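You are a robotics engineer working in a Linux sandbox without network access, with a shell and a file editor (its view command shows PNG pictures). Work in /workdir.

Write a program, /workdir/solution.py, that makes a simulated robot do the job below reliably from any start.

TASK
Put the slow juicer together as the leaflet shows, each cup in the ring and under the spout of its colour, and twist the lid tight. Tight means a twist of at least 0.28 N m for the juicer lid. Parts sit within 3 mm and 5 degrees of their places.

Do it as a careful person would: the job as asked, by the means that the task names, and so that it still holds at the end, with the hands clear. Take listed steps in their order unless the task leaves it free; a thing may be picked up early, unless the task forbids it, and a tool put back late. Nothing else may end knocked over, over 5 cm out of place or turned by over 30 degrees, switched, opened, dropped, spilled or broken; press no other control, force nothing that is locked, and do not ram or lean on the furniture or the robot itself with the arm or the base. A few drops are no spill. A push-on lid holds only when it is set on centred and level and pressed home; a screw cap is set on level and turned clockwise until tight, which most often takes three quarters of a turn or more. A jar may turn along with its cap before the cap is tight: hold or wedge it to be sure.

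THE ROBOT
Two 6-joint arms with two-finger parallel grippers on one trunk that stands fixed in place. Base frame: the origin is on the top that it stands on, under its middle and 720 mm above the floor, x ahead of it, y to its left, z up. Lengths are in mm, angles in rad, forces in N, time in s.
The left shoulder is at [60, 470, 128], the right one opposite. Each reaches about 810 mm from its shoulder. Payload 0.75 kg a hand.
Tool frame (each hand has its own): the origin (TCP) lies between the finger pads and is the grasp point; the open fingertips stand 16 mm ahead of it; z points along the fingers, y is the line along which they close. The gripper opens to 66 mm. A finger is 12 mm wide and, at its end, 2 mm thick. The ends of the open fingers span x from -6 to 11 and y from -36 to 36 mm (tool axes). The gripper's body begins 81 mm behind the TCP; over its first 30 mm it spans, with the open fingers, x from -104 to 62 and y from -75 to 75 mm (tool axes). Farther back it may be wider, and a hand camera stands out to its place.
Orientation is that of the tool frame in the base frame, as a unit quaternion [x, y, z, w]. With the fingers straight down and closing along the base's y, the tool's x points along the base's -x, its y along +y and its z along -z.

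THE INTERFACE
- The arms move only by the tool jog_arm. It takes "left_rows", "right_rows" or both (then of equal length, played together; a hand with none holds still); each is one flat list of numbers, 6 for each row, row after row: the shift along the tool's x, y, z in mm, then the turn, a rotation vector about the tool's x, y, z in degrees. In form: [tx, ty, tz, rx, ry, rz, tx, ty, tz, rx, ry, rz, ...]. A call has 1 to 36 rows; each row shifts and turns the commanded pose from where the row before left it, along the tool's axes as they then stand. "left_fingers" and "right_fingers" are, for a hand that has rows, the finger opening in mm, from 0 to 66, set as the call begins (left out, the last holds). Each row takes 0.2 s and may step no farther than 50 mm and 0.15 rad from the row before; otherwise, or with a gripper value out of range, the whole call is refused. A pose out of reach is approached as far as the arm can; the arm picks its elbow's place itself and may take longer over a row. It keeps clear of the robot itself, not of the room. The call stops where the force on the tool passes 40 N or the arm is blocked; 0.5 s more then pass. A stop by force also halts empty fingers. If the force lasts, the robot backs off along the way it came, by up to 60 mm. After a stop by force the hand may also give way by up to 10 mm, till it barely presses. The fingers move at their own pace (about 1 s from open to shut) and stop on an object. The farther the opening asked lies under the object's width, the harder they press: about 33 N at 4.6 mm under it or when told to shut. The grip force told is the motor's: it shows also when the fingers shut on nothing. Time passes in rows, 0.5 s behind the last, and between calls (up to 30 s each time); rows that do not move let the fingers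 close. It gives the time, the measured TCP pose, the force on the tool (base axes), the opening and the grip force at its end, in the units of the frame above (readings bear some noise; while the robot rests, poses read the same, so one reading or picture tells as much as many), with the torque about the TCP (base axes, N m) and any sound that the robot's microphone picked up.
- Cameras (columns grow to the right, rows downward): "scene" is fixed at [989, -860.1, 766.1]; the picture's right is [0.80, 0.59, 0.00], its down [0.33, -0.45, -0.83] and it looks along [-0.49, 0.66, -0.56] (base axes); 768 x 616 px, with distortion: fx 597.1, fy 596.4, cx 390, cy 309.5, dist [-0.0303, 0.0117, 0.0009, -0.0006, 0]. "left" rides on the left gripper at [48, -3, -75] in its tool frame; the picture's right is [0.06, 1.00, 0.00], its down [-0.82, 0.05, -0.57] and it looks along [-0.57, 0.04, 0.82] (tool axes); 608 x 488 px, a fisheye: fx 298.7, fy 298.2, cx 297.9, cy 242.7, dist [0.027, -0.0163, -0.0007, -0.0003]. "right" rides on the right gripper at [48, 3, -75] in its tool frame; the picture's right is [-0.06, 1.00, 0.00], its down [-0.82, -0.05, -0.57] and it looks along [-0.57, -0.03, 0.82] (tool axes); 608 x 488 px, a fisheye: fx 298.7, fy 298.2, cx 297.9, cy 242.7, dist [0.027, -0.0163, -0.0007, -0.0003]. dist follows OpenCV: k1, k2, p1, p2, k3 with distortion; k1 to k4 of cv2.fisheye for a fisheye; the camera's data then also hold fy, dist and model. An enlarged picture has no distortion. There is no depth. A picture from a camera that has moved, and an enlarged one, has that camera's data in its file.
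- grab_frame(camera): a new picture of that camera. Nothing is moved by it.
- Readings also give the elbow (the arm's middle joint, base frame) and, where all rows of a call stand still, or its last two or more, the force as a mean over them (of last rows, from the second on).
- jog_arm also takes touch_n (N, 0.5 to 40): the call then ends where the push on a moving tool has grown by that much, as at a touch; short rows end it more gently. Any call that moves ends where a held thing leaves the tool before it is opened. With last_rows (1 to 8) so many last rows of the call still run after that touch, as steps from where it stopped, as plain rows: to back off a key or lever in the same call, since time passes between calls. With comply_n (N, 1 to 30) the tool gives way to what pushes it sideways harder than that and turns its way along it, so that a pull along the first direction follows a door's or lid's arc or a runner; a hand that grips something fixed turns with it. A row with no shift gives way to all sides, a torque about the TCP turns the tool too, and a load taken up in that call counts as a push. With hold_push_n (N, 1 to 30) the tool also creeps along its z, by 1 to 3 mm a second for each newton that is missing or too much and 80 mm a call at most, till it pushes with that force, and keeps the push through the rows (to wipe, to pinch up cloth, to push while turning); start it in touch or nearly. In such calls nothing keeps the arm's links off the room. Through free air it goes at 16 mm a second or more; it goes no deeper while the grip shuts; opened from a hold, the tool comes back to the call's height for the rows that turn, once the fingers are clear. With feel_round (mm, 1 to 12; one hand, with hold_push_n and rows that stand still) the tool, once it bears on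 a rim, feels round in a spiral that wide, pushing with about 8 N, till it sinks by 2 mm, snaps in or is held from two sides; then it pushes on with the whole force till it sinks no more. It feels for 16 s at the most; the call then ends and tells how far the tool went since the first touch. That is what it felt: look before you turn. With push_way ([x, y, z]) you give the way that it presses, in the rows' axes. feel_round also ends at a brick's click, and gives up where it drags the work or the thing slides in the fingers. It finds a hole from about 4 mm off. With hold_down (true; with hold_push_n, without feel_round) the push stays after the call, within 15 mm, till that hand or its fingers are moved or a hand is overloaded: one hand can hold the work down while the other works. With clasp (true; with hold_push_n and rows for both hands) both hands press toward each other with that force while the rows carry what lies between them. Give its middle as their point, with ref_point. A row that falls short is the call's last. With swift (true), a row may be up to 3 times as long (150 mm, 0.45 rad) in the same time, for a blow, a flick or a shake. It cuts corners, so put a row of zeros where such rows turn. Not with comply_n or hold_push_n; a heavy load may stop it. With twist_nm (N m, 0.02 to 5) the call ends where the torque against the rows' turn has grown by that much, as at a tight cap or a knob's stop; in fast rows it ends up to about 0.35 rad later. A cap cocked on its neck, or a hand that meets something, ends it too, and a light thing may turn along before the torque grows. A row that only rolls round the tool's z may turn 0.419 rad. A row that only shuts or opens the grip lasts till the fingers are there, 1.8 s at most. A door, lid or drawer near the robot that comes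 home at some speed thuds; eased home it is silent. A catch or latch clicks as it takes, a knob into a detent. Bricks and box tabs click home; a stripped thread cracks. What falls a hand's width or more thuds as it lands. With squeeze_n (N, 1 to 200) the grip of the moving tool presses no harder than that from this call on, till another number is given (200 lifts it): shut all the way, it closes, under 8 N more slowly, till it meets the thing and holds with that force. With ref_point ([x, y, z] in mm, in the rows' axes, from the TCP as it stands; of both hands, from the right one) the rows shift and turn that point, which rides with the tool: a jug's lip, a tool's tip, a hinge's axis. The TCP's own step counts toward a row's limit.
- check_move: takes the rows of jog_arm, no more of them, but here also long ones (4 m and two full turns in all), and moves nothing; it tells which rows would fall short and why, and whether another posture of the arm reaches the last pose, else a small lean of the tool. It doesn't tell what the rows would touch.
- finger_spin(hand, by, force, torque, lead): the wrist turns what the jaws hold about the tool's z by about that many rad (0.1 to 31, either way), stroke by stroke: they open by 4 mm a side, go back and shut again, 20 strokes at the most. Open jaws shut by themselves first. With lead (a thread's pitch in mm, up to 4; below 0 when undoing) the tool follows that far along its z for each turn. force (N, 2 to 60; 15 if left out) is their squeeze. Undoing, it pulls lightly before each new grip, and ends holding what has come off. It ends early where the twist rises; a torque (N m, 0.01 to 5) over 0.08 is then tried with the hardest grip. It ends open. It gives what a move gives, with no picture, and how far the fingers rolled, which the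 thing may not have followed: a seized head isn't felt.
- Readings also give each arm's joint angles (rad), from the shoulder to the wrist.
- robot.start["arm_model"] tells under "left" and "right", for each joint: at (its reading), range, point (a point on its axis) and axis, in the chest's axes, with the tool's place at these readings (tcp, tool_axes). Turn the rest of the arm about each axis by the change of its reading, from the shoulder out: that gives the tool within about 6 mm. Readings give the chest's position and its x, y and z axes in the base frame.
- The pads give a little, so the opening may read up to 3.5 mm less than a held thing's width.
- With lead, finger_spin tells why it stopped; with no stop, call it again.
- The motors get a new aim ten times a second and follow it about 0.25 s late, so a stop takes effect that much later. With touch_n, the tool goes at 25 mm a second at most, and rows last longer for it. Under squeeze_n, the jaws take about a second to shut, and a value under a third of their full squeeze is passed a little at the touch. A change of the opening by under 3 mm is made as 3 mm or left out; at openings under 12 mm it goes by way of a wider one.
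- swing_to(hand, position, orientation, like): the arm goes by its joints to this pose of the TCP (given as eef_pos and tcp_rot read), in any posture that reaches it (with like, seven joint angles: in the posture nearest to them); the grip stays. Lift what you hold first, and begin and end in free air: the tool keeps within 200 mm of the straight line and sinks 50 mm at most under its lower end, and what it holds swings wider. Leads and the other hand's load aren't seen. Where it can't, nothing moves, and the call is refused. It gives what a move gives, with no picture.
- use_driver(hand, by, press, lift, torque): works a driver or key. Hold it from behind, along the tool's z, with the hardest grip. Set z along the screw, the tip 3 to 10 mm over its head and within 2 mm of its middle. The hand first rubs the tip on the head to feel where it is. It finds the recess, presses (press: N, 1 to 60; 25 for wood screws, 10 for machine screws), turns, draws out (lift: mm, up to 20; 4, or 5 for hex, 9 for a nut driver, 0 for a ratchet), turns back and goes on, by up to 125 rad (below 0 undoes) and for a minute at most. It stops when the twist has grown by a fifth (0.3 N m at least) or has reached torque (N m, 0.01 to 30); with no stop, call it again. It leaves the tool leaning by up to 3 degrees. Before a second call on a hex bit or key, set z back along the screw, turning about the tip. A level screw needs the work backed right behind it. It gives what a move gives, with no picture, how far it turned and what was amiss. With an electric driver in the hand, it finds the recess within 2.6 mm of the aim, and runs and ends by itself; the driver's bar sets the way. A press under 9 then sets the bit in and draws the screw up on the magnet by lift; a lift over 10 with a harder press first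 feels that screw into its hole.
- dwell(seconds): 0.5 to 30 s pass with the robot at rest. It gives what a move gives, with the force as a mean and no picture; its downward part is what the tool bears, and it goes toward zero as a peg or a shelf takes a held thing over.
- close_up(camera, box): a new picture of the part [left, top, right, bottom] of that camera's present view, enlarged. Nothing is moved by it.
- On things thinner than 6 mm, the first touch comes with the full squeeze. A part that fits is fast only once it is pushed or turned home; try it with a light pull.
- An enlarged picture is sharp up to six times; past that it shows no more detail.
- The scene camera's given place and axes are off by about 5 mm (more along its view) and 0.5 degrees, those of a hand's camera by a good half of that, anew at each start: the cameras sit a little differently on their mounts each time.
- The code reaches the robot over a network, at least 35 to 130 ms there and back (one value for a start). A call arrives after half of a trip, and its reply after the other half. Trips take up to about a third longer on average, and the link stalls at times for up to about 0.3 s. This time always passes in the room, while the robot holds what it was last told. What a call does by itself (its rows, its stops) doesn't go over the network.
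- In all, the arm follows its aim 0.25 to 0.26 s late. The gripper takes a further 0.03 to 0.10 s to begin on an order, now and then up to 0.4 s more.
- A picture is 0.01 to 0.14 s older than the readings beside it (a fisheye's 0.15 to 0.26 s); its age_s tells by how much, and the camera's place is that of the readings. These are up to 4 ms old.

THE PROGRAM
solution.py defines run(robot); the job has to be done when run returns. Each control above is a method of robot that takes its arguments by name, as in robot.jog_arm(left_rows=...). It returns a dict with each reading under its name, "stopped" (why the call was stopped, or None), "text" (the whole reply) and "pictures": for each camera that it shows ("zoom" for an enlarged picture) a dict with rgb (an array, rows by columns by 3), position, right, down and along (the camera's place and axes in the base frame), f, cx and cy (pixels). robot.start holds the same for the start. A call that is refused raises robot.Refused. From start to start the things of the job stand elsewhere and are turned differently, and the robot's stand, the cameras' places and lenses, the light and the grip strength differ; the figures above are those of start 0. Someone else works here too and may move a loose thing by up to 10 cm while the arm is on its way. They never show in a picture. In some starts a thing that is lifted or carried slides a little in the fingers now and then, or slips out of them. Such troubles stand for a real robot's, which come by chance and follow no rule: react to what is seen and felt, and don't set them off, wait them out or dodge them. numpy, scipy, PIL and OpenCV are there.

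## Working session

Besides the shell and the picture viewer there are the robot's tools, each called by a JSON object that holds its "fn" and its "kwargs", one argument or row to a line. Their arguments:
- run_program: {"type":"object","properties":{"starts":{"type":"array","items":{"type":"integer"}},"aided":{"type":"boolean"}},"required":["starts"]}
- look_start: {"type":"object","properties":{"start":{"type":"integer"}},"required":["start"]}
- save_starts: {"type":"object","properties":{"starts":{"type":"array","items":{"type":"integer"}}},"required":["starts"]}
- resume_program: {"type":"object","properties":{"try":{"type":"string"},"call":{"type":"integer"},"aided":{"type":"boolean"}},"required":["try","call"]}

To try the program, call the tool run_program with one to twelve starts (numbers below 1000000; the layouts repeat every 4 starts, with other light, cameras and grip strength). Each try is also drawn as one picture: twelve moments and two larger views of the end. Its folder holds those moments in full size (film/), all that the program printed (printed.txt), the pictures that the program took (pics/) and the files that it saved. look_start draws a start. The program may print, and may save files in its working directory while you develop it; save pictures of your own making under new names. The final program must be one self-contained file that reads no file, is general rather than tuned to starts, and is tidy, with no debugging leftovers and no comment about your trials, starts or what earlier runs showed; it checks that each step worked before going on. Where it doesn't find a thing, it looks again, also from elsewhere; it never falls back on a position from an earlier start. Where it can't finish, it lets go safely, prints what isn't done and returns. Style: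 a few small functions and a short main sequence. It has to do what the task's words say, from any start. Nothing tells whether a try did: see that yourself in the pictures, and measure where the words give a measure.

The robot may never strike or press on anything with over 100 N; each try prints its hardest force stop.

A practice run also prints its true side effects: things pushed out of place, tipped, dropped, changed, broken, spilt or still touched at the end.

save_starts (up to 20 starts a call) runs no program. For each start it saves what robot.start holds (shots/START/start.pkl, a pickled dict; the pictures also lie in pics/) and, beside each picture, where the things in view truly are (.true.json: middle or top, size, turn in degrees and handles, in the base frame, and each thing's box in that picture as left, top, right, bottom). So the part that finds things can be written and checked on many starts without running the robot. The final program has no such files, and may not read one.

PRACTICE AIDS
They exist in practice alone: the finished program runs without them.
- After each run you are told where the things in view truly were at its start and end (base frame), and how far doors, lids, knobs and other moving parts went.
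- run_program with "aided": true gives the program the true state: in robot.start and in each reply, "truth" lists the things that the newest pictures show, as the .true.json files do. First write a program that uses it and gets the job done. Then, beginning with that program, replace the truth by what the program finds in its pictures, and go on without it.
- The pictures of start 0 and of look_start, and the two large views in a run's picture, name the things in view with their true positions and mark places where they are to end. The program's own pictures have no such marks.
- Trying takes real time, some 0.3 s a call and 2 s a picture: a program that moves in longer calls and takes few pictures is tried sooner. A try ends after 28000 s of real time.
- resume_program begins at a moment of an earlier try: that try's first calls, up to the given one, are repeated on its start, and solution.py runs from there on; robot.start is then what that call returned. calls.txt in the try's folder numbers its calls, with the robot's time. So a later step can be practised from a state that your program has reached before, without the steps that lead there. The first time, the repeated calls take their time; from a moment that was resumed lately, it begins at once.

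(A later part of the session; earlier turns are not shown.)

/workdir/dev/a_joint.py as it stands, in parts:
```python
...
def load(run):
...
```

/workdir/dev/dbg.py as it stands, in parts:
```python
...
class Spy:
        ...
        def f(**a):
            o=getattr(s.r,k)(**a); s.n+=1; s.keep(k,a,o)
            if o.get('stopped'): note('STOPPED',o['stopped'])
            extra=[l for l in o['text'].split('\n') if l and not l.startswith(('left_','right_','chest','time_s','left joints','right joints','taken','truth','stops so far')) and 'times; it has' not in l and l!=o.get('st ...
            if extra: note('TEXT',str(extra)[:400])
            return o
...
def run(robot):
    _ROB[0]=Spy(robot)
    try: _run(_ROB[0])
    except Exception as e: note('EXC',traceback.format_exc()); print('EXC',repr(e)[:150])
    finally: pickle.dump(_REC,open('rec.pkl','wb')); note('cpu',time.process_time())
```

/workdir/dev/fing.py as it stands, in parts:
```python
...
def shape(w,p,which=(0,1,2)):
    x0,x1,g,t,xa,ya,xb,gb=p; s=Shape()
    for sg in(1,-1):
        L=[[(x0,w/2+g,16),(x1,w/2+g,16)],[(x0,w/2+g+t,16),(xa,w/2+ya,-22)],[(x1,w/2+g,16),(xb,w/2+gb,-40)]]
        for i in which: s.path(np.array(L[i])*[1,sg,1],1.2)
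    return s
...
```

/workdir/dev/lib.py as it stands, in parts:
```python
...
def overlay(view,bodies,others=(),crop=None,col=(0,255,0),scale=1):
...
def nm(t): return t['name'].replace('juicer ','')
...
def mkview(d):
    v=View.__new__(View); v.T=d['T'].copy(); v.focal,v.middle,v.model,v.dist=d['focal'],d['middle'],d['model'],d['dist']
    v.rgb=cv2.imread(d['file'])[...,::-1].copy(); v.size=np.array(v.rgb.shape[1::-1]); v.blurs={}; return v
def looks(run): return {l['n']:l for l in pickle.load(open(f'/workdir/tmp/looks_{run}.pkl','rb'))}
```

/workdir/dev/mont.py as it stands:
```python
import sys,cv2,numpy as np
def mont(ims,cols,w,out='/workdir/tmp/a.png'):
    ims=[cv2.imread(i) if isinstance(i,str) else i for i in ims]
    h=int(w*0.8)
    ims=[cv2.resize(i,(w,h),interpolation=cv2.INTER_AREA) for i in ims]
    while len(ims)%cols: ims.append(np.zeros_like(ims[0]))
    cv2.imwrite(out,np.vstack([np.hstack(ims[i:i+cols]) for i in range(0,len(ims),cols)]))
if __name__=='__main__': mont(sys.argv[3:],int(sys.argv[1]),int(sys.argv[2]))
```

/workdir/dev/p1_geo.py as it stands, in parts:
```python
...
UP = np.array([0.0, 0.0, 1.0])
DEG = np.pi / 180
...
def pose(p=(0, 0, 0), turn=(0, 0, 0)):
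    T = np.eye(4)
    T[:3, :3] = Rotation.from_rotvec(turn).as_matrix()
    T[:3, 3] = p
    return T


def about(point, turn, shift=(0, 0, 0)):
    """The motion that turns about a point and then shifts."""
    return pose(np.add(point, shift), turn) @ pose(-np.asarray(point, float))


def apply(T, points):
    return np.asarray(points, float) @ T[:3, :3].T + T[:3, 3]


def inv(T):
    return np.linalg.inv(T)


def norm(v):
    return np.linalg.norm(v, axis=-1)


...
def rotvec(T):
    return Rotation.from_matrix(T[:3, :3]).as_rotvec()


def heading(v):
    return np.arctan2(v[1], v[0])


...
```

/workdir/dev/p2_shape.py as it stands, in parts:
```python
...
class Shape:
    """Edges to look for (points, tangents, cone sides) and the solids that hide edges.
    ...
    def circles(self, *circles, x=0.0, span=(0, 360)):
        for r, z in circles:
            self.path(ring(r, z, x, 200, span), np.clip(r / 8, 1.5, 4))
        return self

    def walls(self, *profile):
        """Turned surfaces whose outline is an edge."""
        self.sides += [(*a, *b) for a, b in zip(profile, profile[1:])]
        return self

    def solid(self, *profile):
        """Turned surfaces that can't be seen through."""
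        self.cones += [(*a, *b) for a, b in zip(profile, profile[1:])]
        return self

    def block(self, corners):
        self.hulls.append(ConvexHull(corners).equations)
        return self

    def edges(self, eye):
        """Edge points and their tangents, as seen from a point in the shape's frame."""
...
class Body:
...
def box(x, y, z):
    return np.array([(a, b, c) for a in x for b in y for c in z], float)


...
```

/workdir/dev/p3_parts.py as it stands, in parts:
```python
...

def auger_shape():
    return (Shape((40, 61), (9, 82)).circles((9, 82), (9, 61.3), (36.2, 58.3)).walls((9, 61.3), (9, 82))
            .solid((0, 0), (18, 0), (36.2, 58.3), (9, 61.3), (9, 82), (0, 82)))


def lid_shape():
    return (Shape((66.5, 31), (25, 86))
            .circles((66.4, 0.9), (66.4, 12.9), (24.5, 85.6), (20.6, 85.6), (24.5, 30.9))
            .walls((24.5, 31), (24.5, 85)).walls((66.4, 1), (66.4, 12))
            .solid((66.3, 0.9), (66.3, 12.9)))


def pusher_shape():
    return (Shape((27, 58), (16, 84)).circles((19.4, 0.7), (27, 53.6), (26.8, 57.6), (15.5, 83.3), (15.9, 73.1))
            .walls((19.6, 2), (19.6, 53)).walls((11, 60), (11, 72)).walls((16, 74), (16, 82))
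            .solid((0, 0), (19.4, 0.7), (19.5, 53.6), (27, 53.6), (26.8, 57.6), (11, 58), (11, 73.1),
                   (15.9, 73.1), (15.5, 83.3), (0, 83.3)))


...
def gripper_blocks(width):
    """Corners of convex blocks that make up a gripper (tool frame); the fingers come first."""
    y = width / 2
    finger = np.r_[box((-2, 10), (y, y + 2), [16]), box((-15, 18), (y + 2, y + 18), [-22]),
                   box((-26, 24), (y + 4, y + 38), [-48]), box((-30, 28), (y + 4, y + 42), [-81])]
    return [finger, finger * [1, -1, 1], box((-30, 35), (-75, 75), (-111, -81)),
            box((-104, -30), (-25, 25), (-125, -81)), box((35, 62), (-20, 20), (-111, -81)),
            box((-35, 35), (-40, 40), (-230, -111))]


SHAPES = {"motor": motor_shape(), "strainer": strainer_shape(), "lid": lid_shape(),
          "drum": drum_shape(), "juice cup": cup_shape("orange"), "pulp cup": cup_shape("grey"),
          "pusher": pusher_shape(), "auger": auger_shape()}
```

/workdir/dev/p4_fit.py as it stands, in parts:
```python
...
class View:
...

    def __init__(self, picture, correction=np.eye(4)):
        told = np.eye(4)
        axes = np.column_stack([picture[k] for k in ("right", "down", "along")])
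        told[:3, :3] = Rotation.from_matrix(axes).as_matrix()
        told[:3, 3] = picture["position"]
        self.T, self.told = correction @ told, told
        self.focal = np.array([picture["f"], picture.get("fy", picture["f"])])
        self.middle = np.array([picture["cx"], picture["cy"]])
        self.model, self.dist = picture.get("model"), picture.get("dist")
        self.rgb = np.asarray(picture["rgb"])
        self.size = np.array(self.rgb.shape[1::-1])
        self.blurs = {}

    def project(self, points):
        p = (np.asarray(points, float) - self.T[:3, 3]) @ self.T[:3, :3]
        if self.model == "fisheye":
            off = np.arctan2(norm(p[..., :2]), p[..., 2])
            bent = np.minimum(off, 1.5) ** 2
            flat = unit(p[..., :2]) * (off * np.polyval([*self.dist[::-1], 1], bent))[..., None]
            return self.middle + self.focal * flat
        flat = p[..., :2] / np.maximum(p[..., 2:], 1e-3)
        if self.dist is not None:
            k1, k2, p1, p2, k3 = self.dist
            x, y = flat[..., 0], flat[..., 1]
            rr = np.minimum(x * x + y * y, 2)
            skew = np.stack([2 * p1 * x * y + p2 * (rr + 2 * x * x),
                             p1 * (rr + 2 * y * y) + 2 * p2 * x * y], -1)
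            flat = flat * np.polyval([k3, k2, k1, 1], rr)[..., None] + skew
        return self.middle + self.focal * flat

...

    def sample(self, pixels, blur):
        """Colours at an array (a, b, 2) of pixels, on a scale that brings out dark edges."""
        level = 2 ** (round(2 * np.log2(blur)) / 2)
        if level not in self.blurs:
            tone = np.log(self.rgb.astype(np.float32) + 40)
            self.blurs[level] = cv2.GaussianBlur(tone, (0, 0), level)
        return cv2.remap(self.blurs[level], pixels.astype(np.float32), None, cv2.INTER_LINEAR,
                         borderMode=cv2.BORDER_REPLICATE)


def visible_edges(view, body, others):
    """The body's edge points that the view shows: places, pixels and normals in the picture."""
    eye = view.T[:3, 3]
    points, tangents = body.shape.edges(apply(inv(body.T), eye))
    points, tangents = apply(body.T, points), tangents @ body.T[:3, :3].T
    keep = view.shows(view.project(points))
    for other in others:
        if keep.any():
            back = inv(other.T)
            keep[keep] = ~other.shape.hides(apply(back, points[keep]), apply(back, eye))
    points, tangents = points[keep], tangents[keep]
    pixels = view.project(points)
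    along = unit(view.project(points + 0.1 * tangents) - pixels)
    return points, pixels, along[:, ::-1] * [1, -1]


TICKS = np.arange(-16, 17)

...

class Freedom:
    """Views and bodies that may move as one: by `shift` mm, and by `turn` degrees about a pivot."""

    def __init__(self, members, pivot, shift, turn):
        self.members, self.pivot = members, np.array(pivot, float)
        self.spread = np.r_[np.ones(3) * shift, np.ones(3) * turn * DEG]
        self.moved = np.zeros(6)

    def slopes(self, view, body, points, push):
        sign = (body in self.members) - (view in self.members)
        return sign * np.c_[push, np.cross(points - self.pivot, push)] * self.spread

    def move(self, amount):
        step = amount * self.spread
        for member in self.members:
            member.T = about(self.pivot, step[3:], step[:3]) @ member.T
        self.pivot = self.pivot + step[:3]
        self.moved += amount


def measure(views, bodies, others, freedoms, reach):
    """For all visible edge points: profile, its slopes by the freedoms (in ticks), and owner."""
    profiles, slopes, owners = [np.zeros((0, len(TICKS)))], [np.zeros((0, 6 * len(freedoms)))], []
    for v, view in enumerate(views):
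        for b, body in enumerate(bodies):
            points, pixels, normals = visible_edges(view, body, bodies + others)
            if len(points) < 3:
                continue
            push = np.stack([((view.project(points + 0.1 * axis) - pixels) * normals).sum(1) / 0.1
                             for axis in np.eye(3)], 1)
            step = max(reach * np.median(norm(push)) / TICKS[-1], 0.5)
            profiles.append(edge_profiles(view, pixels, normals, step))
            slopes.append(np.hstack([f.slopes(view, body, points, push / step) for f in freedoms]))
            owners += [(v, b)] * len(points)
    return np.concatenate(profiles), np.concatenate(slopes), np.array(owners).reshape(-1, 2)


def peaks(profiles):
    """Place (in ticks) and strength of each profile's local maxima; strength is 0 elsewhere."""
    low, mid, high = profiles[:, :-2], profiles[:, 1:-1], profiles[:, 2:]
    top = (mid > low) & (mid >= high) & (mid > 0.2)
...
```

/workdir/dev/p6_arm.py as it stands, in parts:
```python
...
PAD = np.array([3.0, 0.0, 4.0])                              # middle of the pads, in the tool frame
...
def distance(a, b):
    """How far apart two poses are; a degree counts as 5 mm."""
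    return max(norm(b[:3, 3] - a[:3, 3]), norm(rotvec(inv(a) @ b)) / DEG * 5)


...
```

View /workdir/tmp/a.png

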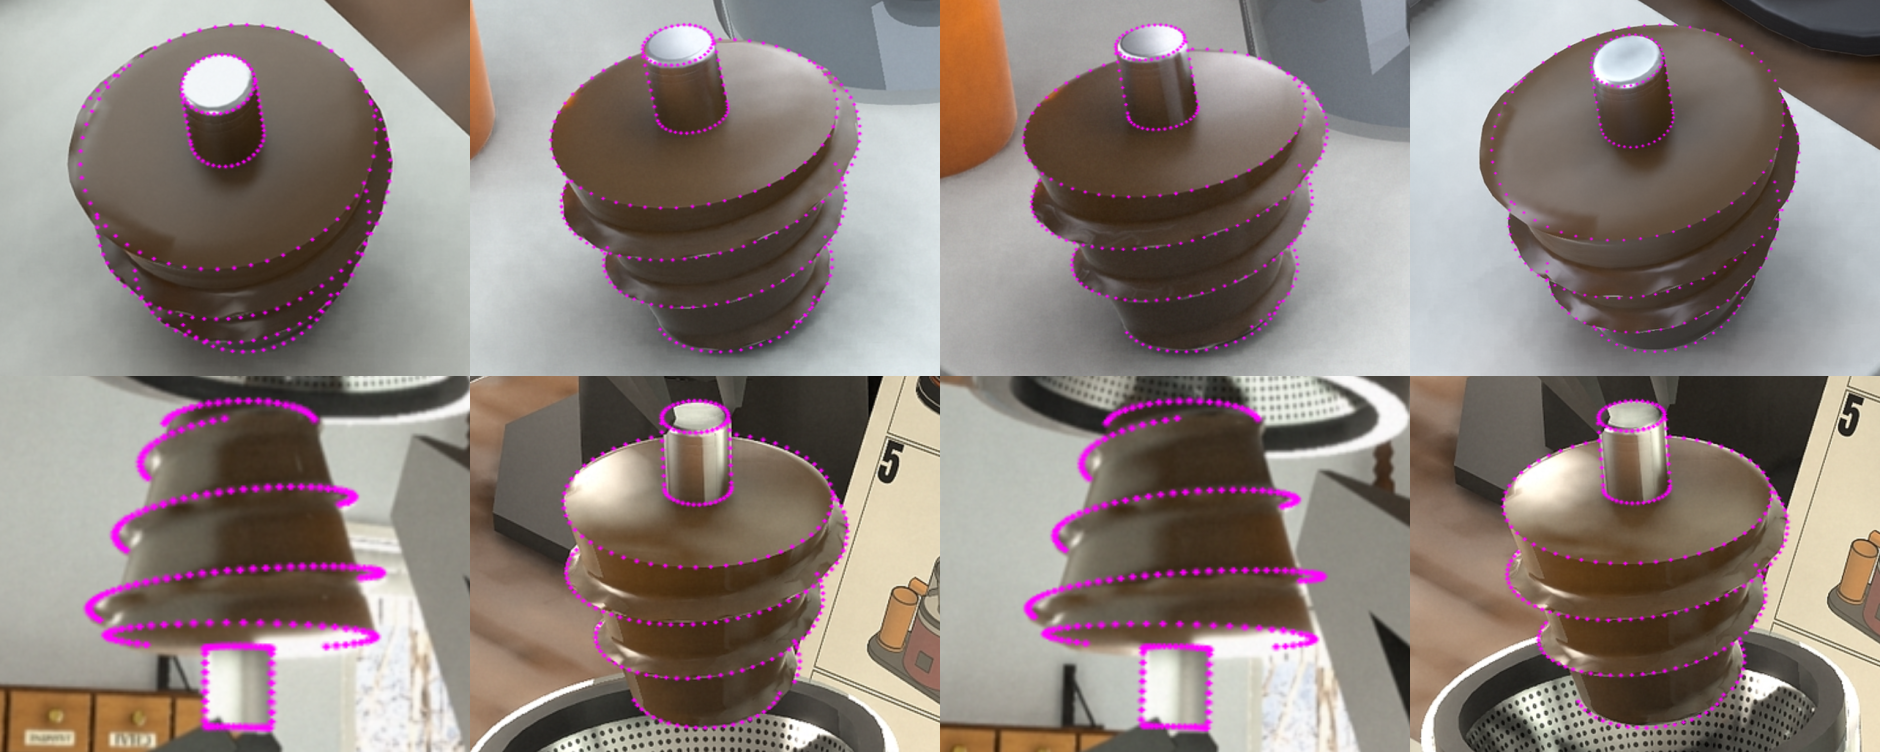

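```bash
cd /workdir; cat > dev/geo9.py <<'E'
exec(open('/workdir/dev/lib.py').read())
data=pickle.load(open('/workdir/tmp/auger.pkl','rb'))
ims=[]
for i in (0,3,4,6,13,1):
    v,T=data[i]; T=T@pose((0,0,-1.8))
    x,y=np.meshgrid(np.arange(-50,50,1/6),np.arange(50,-50,-1/6))
    px=v.project(apply(T,np.stack([x,y,x*0+58],-1)))
    im=cv2.remap(v.rgb[...,::-1].copy(),px.astype('f'),None,cv2.INTER_CUBIC); im=(255*(im/255)**0.7).astype(np.uint8)
    for a in range(0,360,15):
        d=np.array([np.cos(a*DEG),-np.sin(a*DEG)]); cv2.line(im,tuple((300+d*264).astype(int)),tuple((300+d*(280 if a%45 else 298)).astype(int)),(0,0,255),1)
    ims.append(im)
cv2.imwrite('/workdir/tmp/a.png',np.vstack([np.hstack(ims[:3]),np.hstack(ims[3:])]))
E
python3 dev/geo9.py
```

```text
(no output)
```

View /workdir/tmp/a.png

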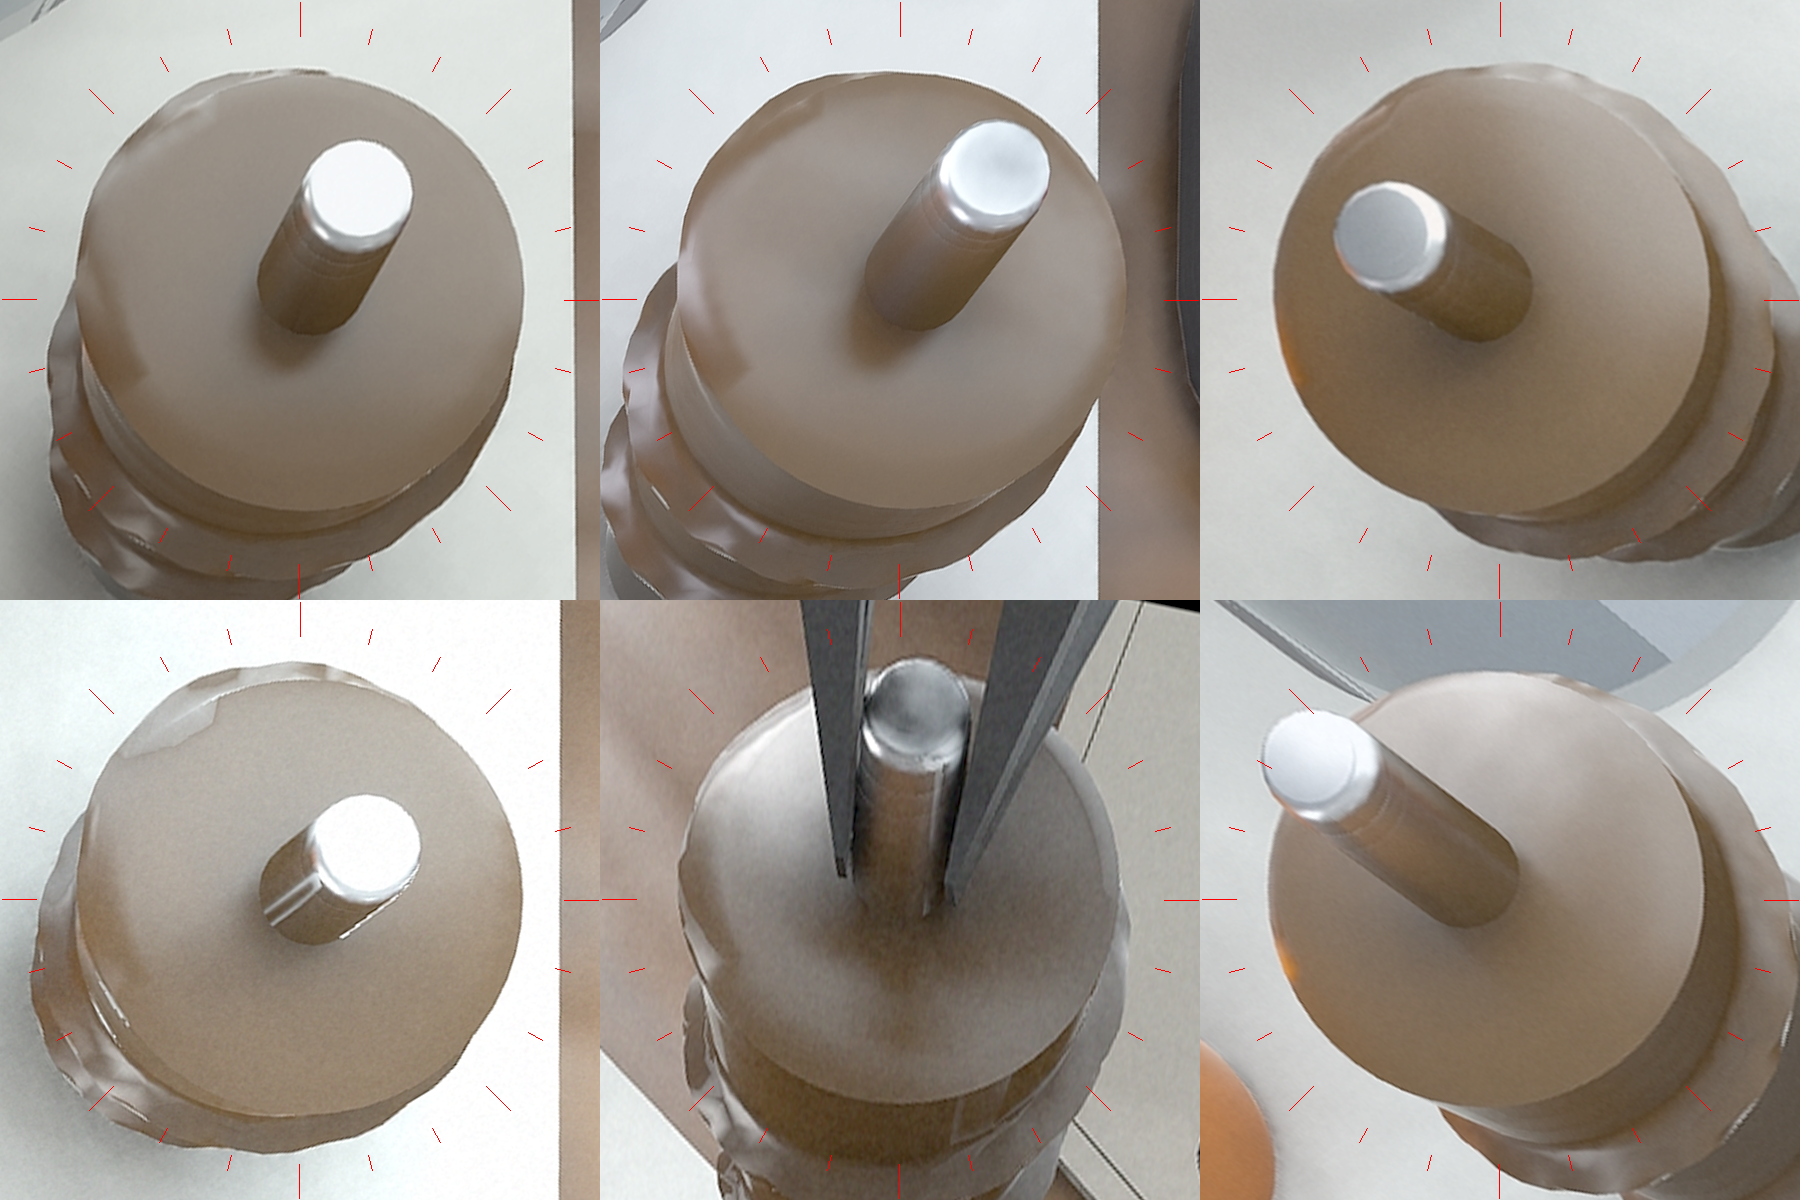

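```bash
cd /workdir; python3 - <<'E'
exec(open('/workdir/dev/lib.py').read())
for run in('011_start4','011_start5','011_start2'):
    rec=pickle.load(open(f'/workdir/runs/{run}/rec.pkl','rb')); s=pickle.load(open(sorted(glob.glob(f'/workdir/runs/{run}/state*.pkl'))[0],'rb'))
    tr={nm(t):t for t in rec[0][2]['truth']}
    if run[-1]=='4':
        for n,t in tr.items(): print(n,t['foot_top_z'],t['size'])
    print(run,{n:((T[:2,3]-tr[n]['centre'][:2])).round(1).tolist() for n,T in s['parts'].items() if n in tr}, s['scene'][:3,3])
E
```

```text
motor [0.0, 173.0] [286.0, 140.0, 173.0]
juice cup [8.0, 103.0] [58.0, 55.0, 95.0]
pulp cup [8.0, 103.0] [58.0, 55.0, 95.0]
drum [8.0, 93.0] [206.0, 122.0, 85.0]
strainer [8.0, 83.0] [116.0, 116.0, 75.0]
auger [8.0, 93.0] [80.0, 80.0, 85.0]
pusher [8.0, 92.0] [54.0, 54.0, 84.0]
lid [8.0, 93.0] [133.0, 131.0, 85.0]
grey draining board [0.0, 8.0] [260.0, 280.0, 8.0]
leaflet [0.0, 265.0] [420.0, 193.0, 265.0]
white draining board [0.0, 8.0] [260.0, 280.0, 8.0]
011_start4 {'motor': [-4.2, -2.9], 'strainer': [-2.3, -1.9], 'lid': [-1.2, -1.3], 'drum': [-4.8, -1.6], 'juice cup': [-5.1, -2.1], 'pulp cup': [-1.1, -2.1], 'pusher': [-1.1, -1.2], 'auger': [-5.7, -4.2]} [1043.72  583.89  744.59]
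011_start5 {'motor': [10.0, 3.1], 'strainer': [12.0, 2.7], 'lid': [13.5, 3.3], 'drum': [8.7, 3.3], 'juice cup': [7.9, 1.6], 'pulp cup': [13.2, 2.9], 'pusher': [12.6, 2.9], 'auger': [8.3, 2.3]} [ 999.38 -726.32 1228.12]
011_start2 {'motor': [-0.3, -4.1], 'strainer': [0.1, -3.4], 'lid': [-0.0, -3.0], 'drum': [0.2, -3.4], 'juice cup': [0.7, -3.3], 'pulp cup': [-0.5, -3.4], 'pusher': [0.9, -2.9], 'auger': [-0.9, -4.9]} [987.08 456.69 927.12]
```

```bash
cd /workdir; cp -r dev old/dev011
python3 - <<'E'
s=open('dev/p3_parts.py').read()
a=s.index('def auger_shape'); b=s.index('def pusher_shape')
s=s[:a]+'''def auger_shape():
    return (Shape((41, 63), (9, 85)).circles((8.8, 84.3), (9, 63), (36.3, 59.9), (21, 0))
            .walls((9, 63), (9, 84)).walls((21, 0), (36.3, 59.9))
            .solid((0, 0), (21, 0), (36.3, 59.9), (9, 63), (9, 84.5), (0, 84.5)))


def lid_shape():
    return (Shape((66.5, 31), (25, 85))
            .circles((66.4, 0.2), (66.4, 12.2), (24.5, 84.9), (20.6, 84.9), (24.5, 30.2))
            .walls((24.5, 31), (24.5, 84)).walls((66.4, 0.5), (66.4, 12))
            .solid((66.3, 0.2), (66.3, 12.2)))


'''+s[b:]
s=s.replace("box((35, 62), (-20, 20), (-111, -81))","box((35, 62), (-20, 20), (-111, -90))")
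open('dev/p3_parts.py','w').write(s)

s=open('dev/p4_fit.py').read()
s=s.replace("        self.T, self.told = correction @ told, told\n","").replace("def __init__(self, picture, correction=np.eye(4)):\n        told = np.eye(4)","def __init__(self, picture):\n        self.T = np.eye(4)").replace("told[:3","self.T[:3")
s=s.replace("        self.blurs = {}\n","        self.tone = np.log(self.rgb.astype(np.float32) + 40)      # brings out dark edges\n        self.blurs, self.maps = {}, {}\n")
a=s.index('    def sample'); b=s.index('def visible_edges')
s=s[:a]+'''    def sample(self, pixels, blur):
        """Blurred tones at an array (a, b, 2) of pixels."""
        level = 2 ** (round(2 * np.log2(blur)) / 2)
        if level not in self.blurs:
            self.blurs[level] = cv2.GaussianBlur(self.tone, (0, 0), level)
        return cv2.remap(self.blurs[level], pixels.astype(np.float32), None, cv2.INTER_LINEAR,
                         borderMode=cv2.BORDER_REPLICATE)

    def edge_strength(self, pixels, normals, grain):
        """How clear an edge with these normals lies within `grain` pixels of the pixels."""
        scale = 2 ** (round(2 * np.log2(max(grain, 1))) / 2)
        if scale not in self.maps:
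            small = cv2.resize(self.tone, None, None, 1 / scale, 1 / scale, cv2.INTER_AREA)
            du, dv = (cv2.Sobel(cv2.GaussianBlur(small, (0, 0), 0.7), -1, *order) / 6
                      for order in ((1, 0), (0, 1)))
            rises = [norm(du * np.cos(a) + dv * np.sin(a)) for a in np.arange(8, dtype="f") * np.pi / 8]
            maps = [np.maximum(rise - rises[k - 4], 0) for k, rise in enumerate(rises)]
            maps = [m / (m + 0.08) for m in maps]
            maps = [(m + cv2.dilate(m, np.ones((3, 3)))) / 2 - cv2.GaussianBlur(m, (0, 0), 4) for m in maps]
            self.maps[scale] = np.pad(maps, ((0, 0), (1, 1), (1, 1)))
        maps = self.maps[scale]
        way = np.rint(heading(normals.T) * 8 / np.pi).astype(int) % 8
        cells = np.clip((pixels + 0.5) / scale + 1, 0, np.array(maps.shape[:0:-1]) - 1).astype(int)
        return maps[way, cells[..., 1], cells[..., 0]]


'''+s[b:]
a=s.index('TICKS = ')
s=s[:a]+'''class Freedom:
    """Views and bodies that may move as one: by `shift` mm, and by `turn` degrees about a pivot."""

    def __init__(self, members, pivot, shift, turn):
        self.members, self.pivot = members, np.array(pivot, float)
        self.spread = np.r_[np.ones(3) * shift, np.ones(3) * turn * DEG]
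        self.moved = np.zeros(6)

    def flow(self, view, body, points, lens):
        """How the body's points move in the picture, for each of the six ways to move."""
        sign = (body in self.members) - (view in self.members)
        turning = np.cross((points - self.pivot)[:, None], lens)
        return sign * np.concatenate([lens, turning], 2) * self.spread

    def move(self, amount):
        step = amount * self.spread
        for member in self.members:
            member.T = about(self.pivot, step[3:], step[:3]) @ member.T
        self.pivot, self.moved = self.pivot + step[:3], self.moved + amount


class Sighting:
    """A body's edges in a view; `zoom` is in pixels per mm, `flow` in pixels per freedom."""

    def __init__(self, view, body, others, freedoms):
        self.view, self.body = view, body
        points, self.pixels, self.normals = visible_edges(view, body, others)
        lens = np.stack([(view.project(points + 0.1 * axis) - self.pixels) / 0.1 for axis in np.eye(3)], 2)
        self.count = len(points)
        self.zoom = np.median(norm(lens)) if self.count else 0
        self.flow = np.concatenate([f.flow(view, body, points, lens) for f in freedoms], 2)

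    def crossings(self, step):
        """Place (in steps) and strength of the picture's edges across each of the model's points."""
        ticks = np.arange(-9, 10)
        across = self.pixels[:, None] + self.normals[:, None] * step * ticks[:, None]
        along = (self.normals[:, ::-1] * [1, -1])[:, None] * max(step, 1.5)
        tone = sum(self.view.sample(across + k * along, max(0.7 * step, 0.7)) for k in (-1, 0, 1)) / 3
        rise = norm(tone[:, 2:] - tone[:, :-2]) * max(1, 1 / step)
        rise /= rise + 0.08
        low, mid, high = rise[:, :-2], rise[:, 1:-1], rise[:, 2:]
        top = (mid > low) & (mid >= high) & (mid > 0.2)
        return ticks[2:-2] + top * 0.5 * (high - low) / np.maximum(2 * mid - low - high, 1e-6), top * mid

    def match(self):
        """The share of the model's points that lie on an edge; nan if it is out of sight."""
        if self.count < 12:
            return np.nan
        place, strength = self.crossings(max(self.zoom / 8, 0.5))
        return np.mean((strength * (abs(place) < 2)).max(1) > 0.25)


def search(sightings, moved, grain, rng):
    """The best of many random moves, drawn ever closer round the best ones so far."""
    picks = [rng.permutation(s.count)[:int(5 * s.count ** 0.5)] for s in sightings]
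    flow = np.concatenate([s.flow[pick] / s.zoom / grain for s, pick in zip(sightings, picks)])
    cover = np.linalg.inv(np.eye(len(moved)) + np.einsum("nia,nib->ab", flow, flow) / len(flow) / 150)
    best = 0 * moved
    for draws in (3000, 1000, 700, 700, 700):
        tries = best + rng.standard_normal((draws, len(best))) @ np.linalg.cholesky(cover).T
        tries[0] = best
        score = sum(s.view.edge_strength(s.pixels[pick] + np.tensordot(tries, s.flow[pick], (1, 2)),
                                         s.normals[pick], grain * s.zoom).sum(1)
                    for s, pick in zip(sightings, picks))
        elite = tries[np.argsort(0.002 * ((tries + moved) ** 2).sum(1) - score / len(flow))[:25]]
        best = elite[0]
        cover = 0.6 * (elite - best).T @ (elite - best) / len(elite) + 0.1 * cover
    return best


def settle(sightings, moved, grain):
    """Least squares on the edges near the model's, in a window that narrows."""
    steps = [max(grain * s.zoom, 0.5) for s in sightings]
    place, strength = map(np.concatenate, zip(*(s.crossings(step) for s, step in zip(sightings, steps))))
    slopes = np.concatenate([np.einsum("ni,nia->na", s.normals, s.flow) / step
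                             for s, step in zip(sightings, steps)])
    amount = 0 * moved
    for width in (2, 2, 1.5, 1.5, 1.2, 1.2):
        miss = place - (slopes @ amount)[:, None]
        share = strength ** 2 * np.exp(-0.5 * (miss / width) ** 2)
        share /= (share.sum(1, keepdims=True) + 0.1) * (3 * width) ** 2
        matrix = np.eye(len(amount)) + slopes.T @ (slopes * share.sum(1, keepdims=True))
        amount = amount + np.linalg.solve(matrix, slopes.T @ (share * miss).sum(1) - moved - amount)
    return amount


def fit(views, bodies, others, freedoms, reach, tries=1):
    """Move the freedoms till the bodies' edges lie on the pictures', from up to `reach` mm off.

    `others` only hide edges.  Returns each body's match in each view."""
    def sight(everything=False):
        found = [Sighting(view, body, bodies + others, freedoms) for view in views for body in bodies]
        return [s for s in found if everything or s.count > 2 and s.flow.any()]

    def move(method, *details):
        sightings = sight()
        if sightings:
            amount = method(sightings, np.concatenate([f.moved for f in freedoms]), *details)
            for freedom, part in zip(freedoms, amount.reshape(-1, 6)):
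                freedom.move(part)

    movers = freedoms + [member for f in freedoms for member in f.members]
    start, results = [dict(vars(thing)) for thing in movers], []
    for seed in range(tries):
        for thing, state in zip(movers, start):
            vars(thing).update(state)
        for grain in reach / 16 / 2 ** np.arange(6):
            if grain > 0.3:
                move(search, grain, np.random.default_rng(seed))
            if grain > 0.15:
                move(settle, 0.8 * grain)
        for _ in range(2):
            move(settle, 0.125)
        score = sum(np.nan_to_num(s.match() - 0.4) * s.count ** 0.5 for s in sight())
        results.append((score, [dict(vars(thing)) for thing in movers]))
    for thing, state in zip(movers, max(results, key=lambda result: result[0])[1]):
        vars(thing).update(state)
    return np.reshape([s.match() for s in sight(True)], (len(views), len(bodies)))


'''
open('dev/p4_fit.py','w').write(s)
s=open('dev/lib.py').read()
s=s.replace("v.blurs={}; return v","v.blurs={}; v.maps={}; v.tone=np.log(v.rgb.astype('f')+40); return v")
open('dev/lib.py','w').write(s)
E
cat > dev/t_look.py <<'E'
exec(open('/workdir/dev/lib.py').read())
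import sys,multiprocessing as mp
SIG=(float(sys.argv[1]),float(sys.argv[2])); TRIES=int(sys.argv[3]); REACH=float(sys.argv[4])
def setup(l):
    parts={n:Body(SHAPES[n],T@pose((0,0,{'auger':-1.8,'lid':0.7}.get(n,0))),n) for n,T in l['parts'].items()}
    views={k:mkview(d) for k,d in l['views'].items()}; hands={}
    for s,a in l['arms'].items():
        sh=Shape()
        for c in gripper_blocks(a['width']): sh.block(c)
        hands[s]=Body(sh,a['read']@a['error'])
    return parts,views,hands
def one(job):
    run,n=job; l=LL[run][n]; side=list(l['views'])[0]; a=l['arms'][side]
    parts,views,hands=setup(l); bodies=[parts[b] for b in l['bodies']]; others=[p for p in parts.values() if p not in bodies]+list(hands.values())
    mem=[views[side],hands[side]]+([parts[a['held']]] if a['held'] else [])
    vs=list(views.values())
    m0=fit(vs,bodies,others,[Freedom(mem,apply(hands[side].T,-40*UP),1,0.4)],2); ref=hands[side].T.copy(); res=[]
    rng=np.random.default_rng(n); T0=[x.T for x in mem]
    for k in range(3):
        for x,T in zip(mem,T0): x.T=T
        Freedom(mem,apply(ref,-40*UP),SIG[0],SIG[1]).move(rng.standard_normal(6))
        t=time.process_time()
        m=fit(vs,bodies,others,[Freedom(mem,apply(hands[side].T,-40*UP),6,2)],REACH,TRIES)
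        e=inv(ref)@hands[side].T
        res.append((norm(e[:3,3]),norm(rotvec(e))/DEG,np.nanmean(m[0]),time.process_time()-t))
    return run[-1],n,l['bodies'][0],bool(a['held']),len(vs),np.nanmean(m0[0]),np.array(res)
LL={r:looks(r) for r in('011_start4','011_start2','011_start5')}
jobs=[]
for r,L in LL.items():
    last={}
    for n,l in L.items():
        side=list(l['views'])[0]; rd=l['arms'][side]['read']
        if (side not in last or distance(last[side],rd)>110) and not np.isnan(l['match'][0]).all(): jobs.append((r,n))
        last[side]=rd
import warnings; warnings.simplefilter('ignore')
with mp.Pool(2) as p: out=p.map(one,jobs)
for o in out:
    if (o[-1][:,0]>2).any() or o[5]<0.6: print(*o[:5],f'{o[5]:.2f}',o[-1][:,:3].round(2).tolist())
A=np.concatenate([o[-1] for o in out]); print(len(A),'fail',(A[:,0]>2).sum(),'median',np.median(A,0))
E
export OMP_NUM_THREADS=1 OPENBLAS_NUM_THREADS=1; time python3 dev/t_look.py 5 1.7 1 42
```

```text
4 15 motor False 1 0.58 [[0.56, 0.09, 0.57], [0.64, 0.11, 0.58], [1.0, 0.14, 0.59]]
4 129 drum True 3 0.32 [[0.02, 0.0, 0.33], [0.02, 0.02, 0.33], [0.03, 0.02, 0.33]]
4 243 auger False 2 0.39 [[11.92, 3.85, 0.53], [11.53, 3.94, 0.54], [7.02, 0.66, 0.44]]
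4 262 auger True 3 0.46 [[0.02, 0.26, 0.45], [0.05, 0.85, 0.45], [0.05, 1.29, 0.46]]
4 309 lid False 2 0.57 [[0.04, 0.02, 0.58], [0.04, 0.0, 0.58], [0.02, 0.01, 0.57]]
4 325 motor False 1 0.60 [[0.46, 0.1, 0.59], [0.37, 0.07, 0.59], [0.71, 0.14, 0.6]]
4 330 lid True 3 0.53 [[0.02, 0.54, 0.53], [0.01, 0.28, 0.53], [0.09, 2.0, 0.53]]
4 380 pusher True 3 0.67 [[0.08, 1.29, 0.67], [2.09, 2.9, 0.67], [2.08, 2.83, 0.67]]
2 121 drum True 3 0.46 [[0.02, 0.01, 0.46], [0.04, 0.02, 0.46], [0.03, 0.02, 0.46]]
2 257 auger True 3 0.61 [[8.91, 1.01, 0.75], [9.04, 1.95, 0.65], [8.96, 1.48, 0.7]]
2 323 lid True 3 0.27 [[1.69, 7.68, 0.23], [10.16, 2.69, 0.15], [2.69, 5.91, 0.17]]
2 359 pusher False 2 0.57 [[0.55, 0.11, 0.54], [0.4, 0.09, 0.56], [0.6, 0.13, 0.55]]
5 129 drum True 3 0.38 [[3.49, 1.42, 0.36], [5.34, 3.62, 0.35], [6.21, 1.79, 0.35]]
5 258 auger True 3 0.65 [[3.7, 0.35, 0.61], [4.19, 1.01, 0.61], [5.11, 1.69, 0.64]]
144 fail 16 median [0.16 0.05 0.71 0.53]
real	0m46.130s
user	1m25.530s
sys	0m1.214s
```

```bash
cd /workdir; cat > dev/v_look.py <<'E'
src=open('/workdir/dev/t_look.py').read()
import sys; args=sys.argv[1:]; sys.argv=['',5,1,1,42]
exec(src.split('def one')[0])
ims=[]
for a in args:
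    r,n=a.split('/'); l=looks('011_start'+r)[int(n)]; side=list(l['views'])[0]; a=l['arms'][side]
    parts,views,hands=setup(l); bodies=[parts[b] for b in l['bodies']]; others=[p for p in parts.values() if p not in bodies]+list(hands.values())
    mem=[views[side],hands[side]]+([parts[a['held']]] if a['held'] else []); vs=list(views.values())
    fit(vs,bodies,others,[Freedom(mem,apply(hands[side].T,-40*UP),6,2)],42,3)
    m=fit(vs,bodies,others,[Freedom(mem,apply(hands[side].T,-40*UP),1,.5),Freedom([bodies[0]],apply(hands[side].T,PAD),2,2*bool(a['held']))],10)
    print(r,n,m[:,0],m[0]); ims.append(overlay(vs[0],bodies,others,col=(255,0,255)))
mont(ims,3,620)
E
python3 dev/v_look.py 4/129 5/129 4/243 4/309 4/330 2/359
```

```text
4 129 [0.59 0.82 0.81] [0.59 0.21  nan 0.17]
5 129 [0.63 0.37 0.78] [0.63 0.06  nan  nan]
4 243 [0.57 0.74] [0.57 0.59 0.62 0.49 0.45 0.63  nan  nan]
4 309 [0.68 0.87] [0.68 0.82 0.42 0.54  nan 0.67 0.59 0.24]
4 330 [0.56 0.92 0.67] [0.56  nan  nan  nan  nan  nan  nan]
2 359 [0.37 0.81] [0.37 0.76 0.45 0.36 0.67  nan 0.73  nan]
```

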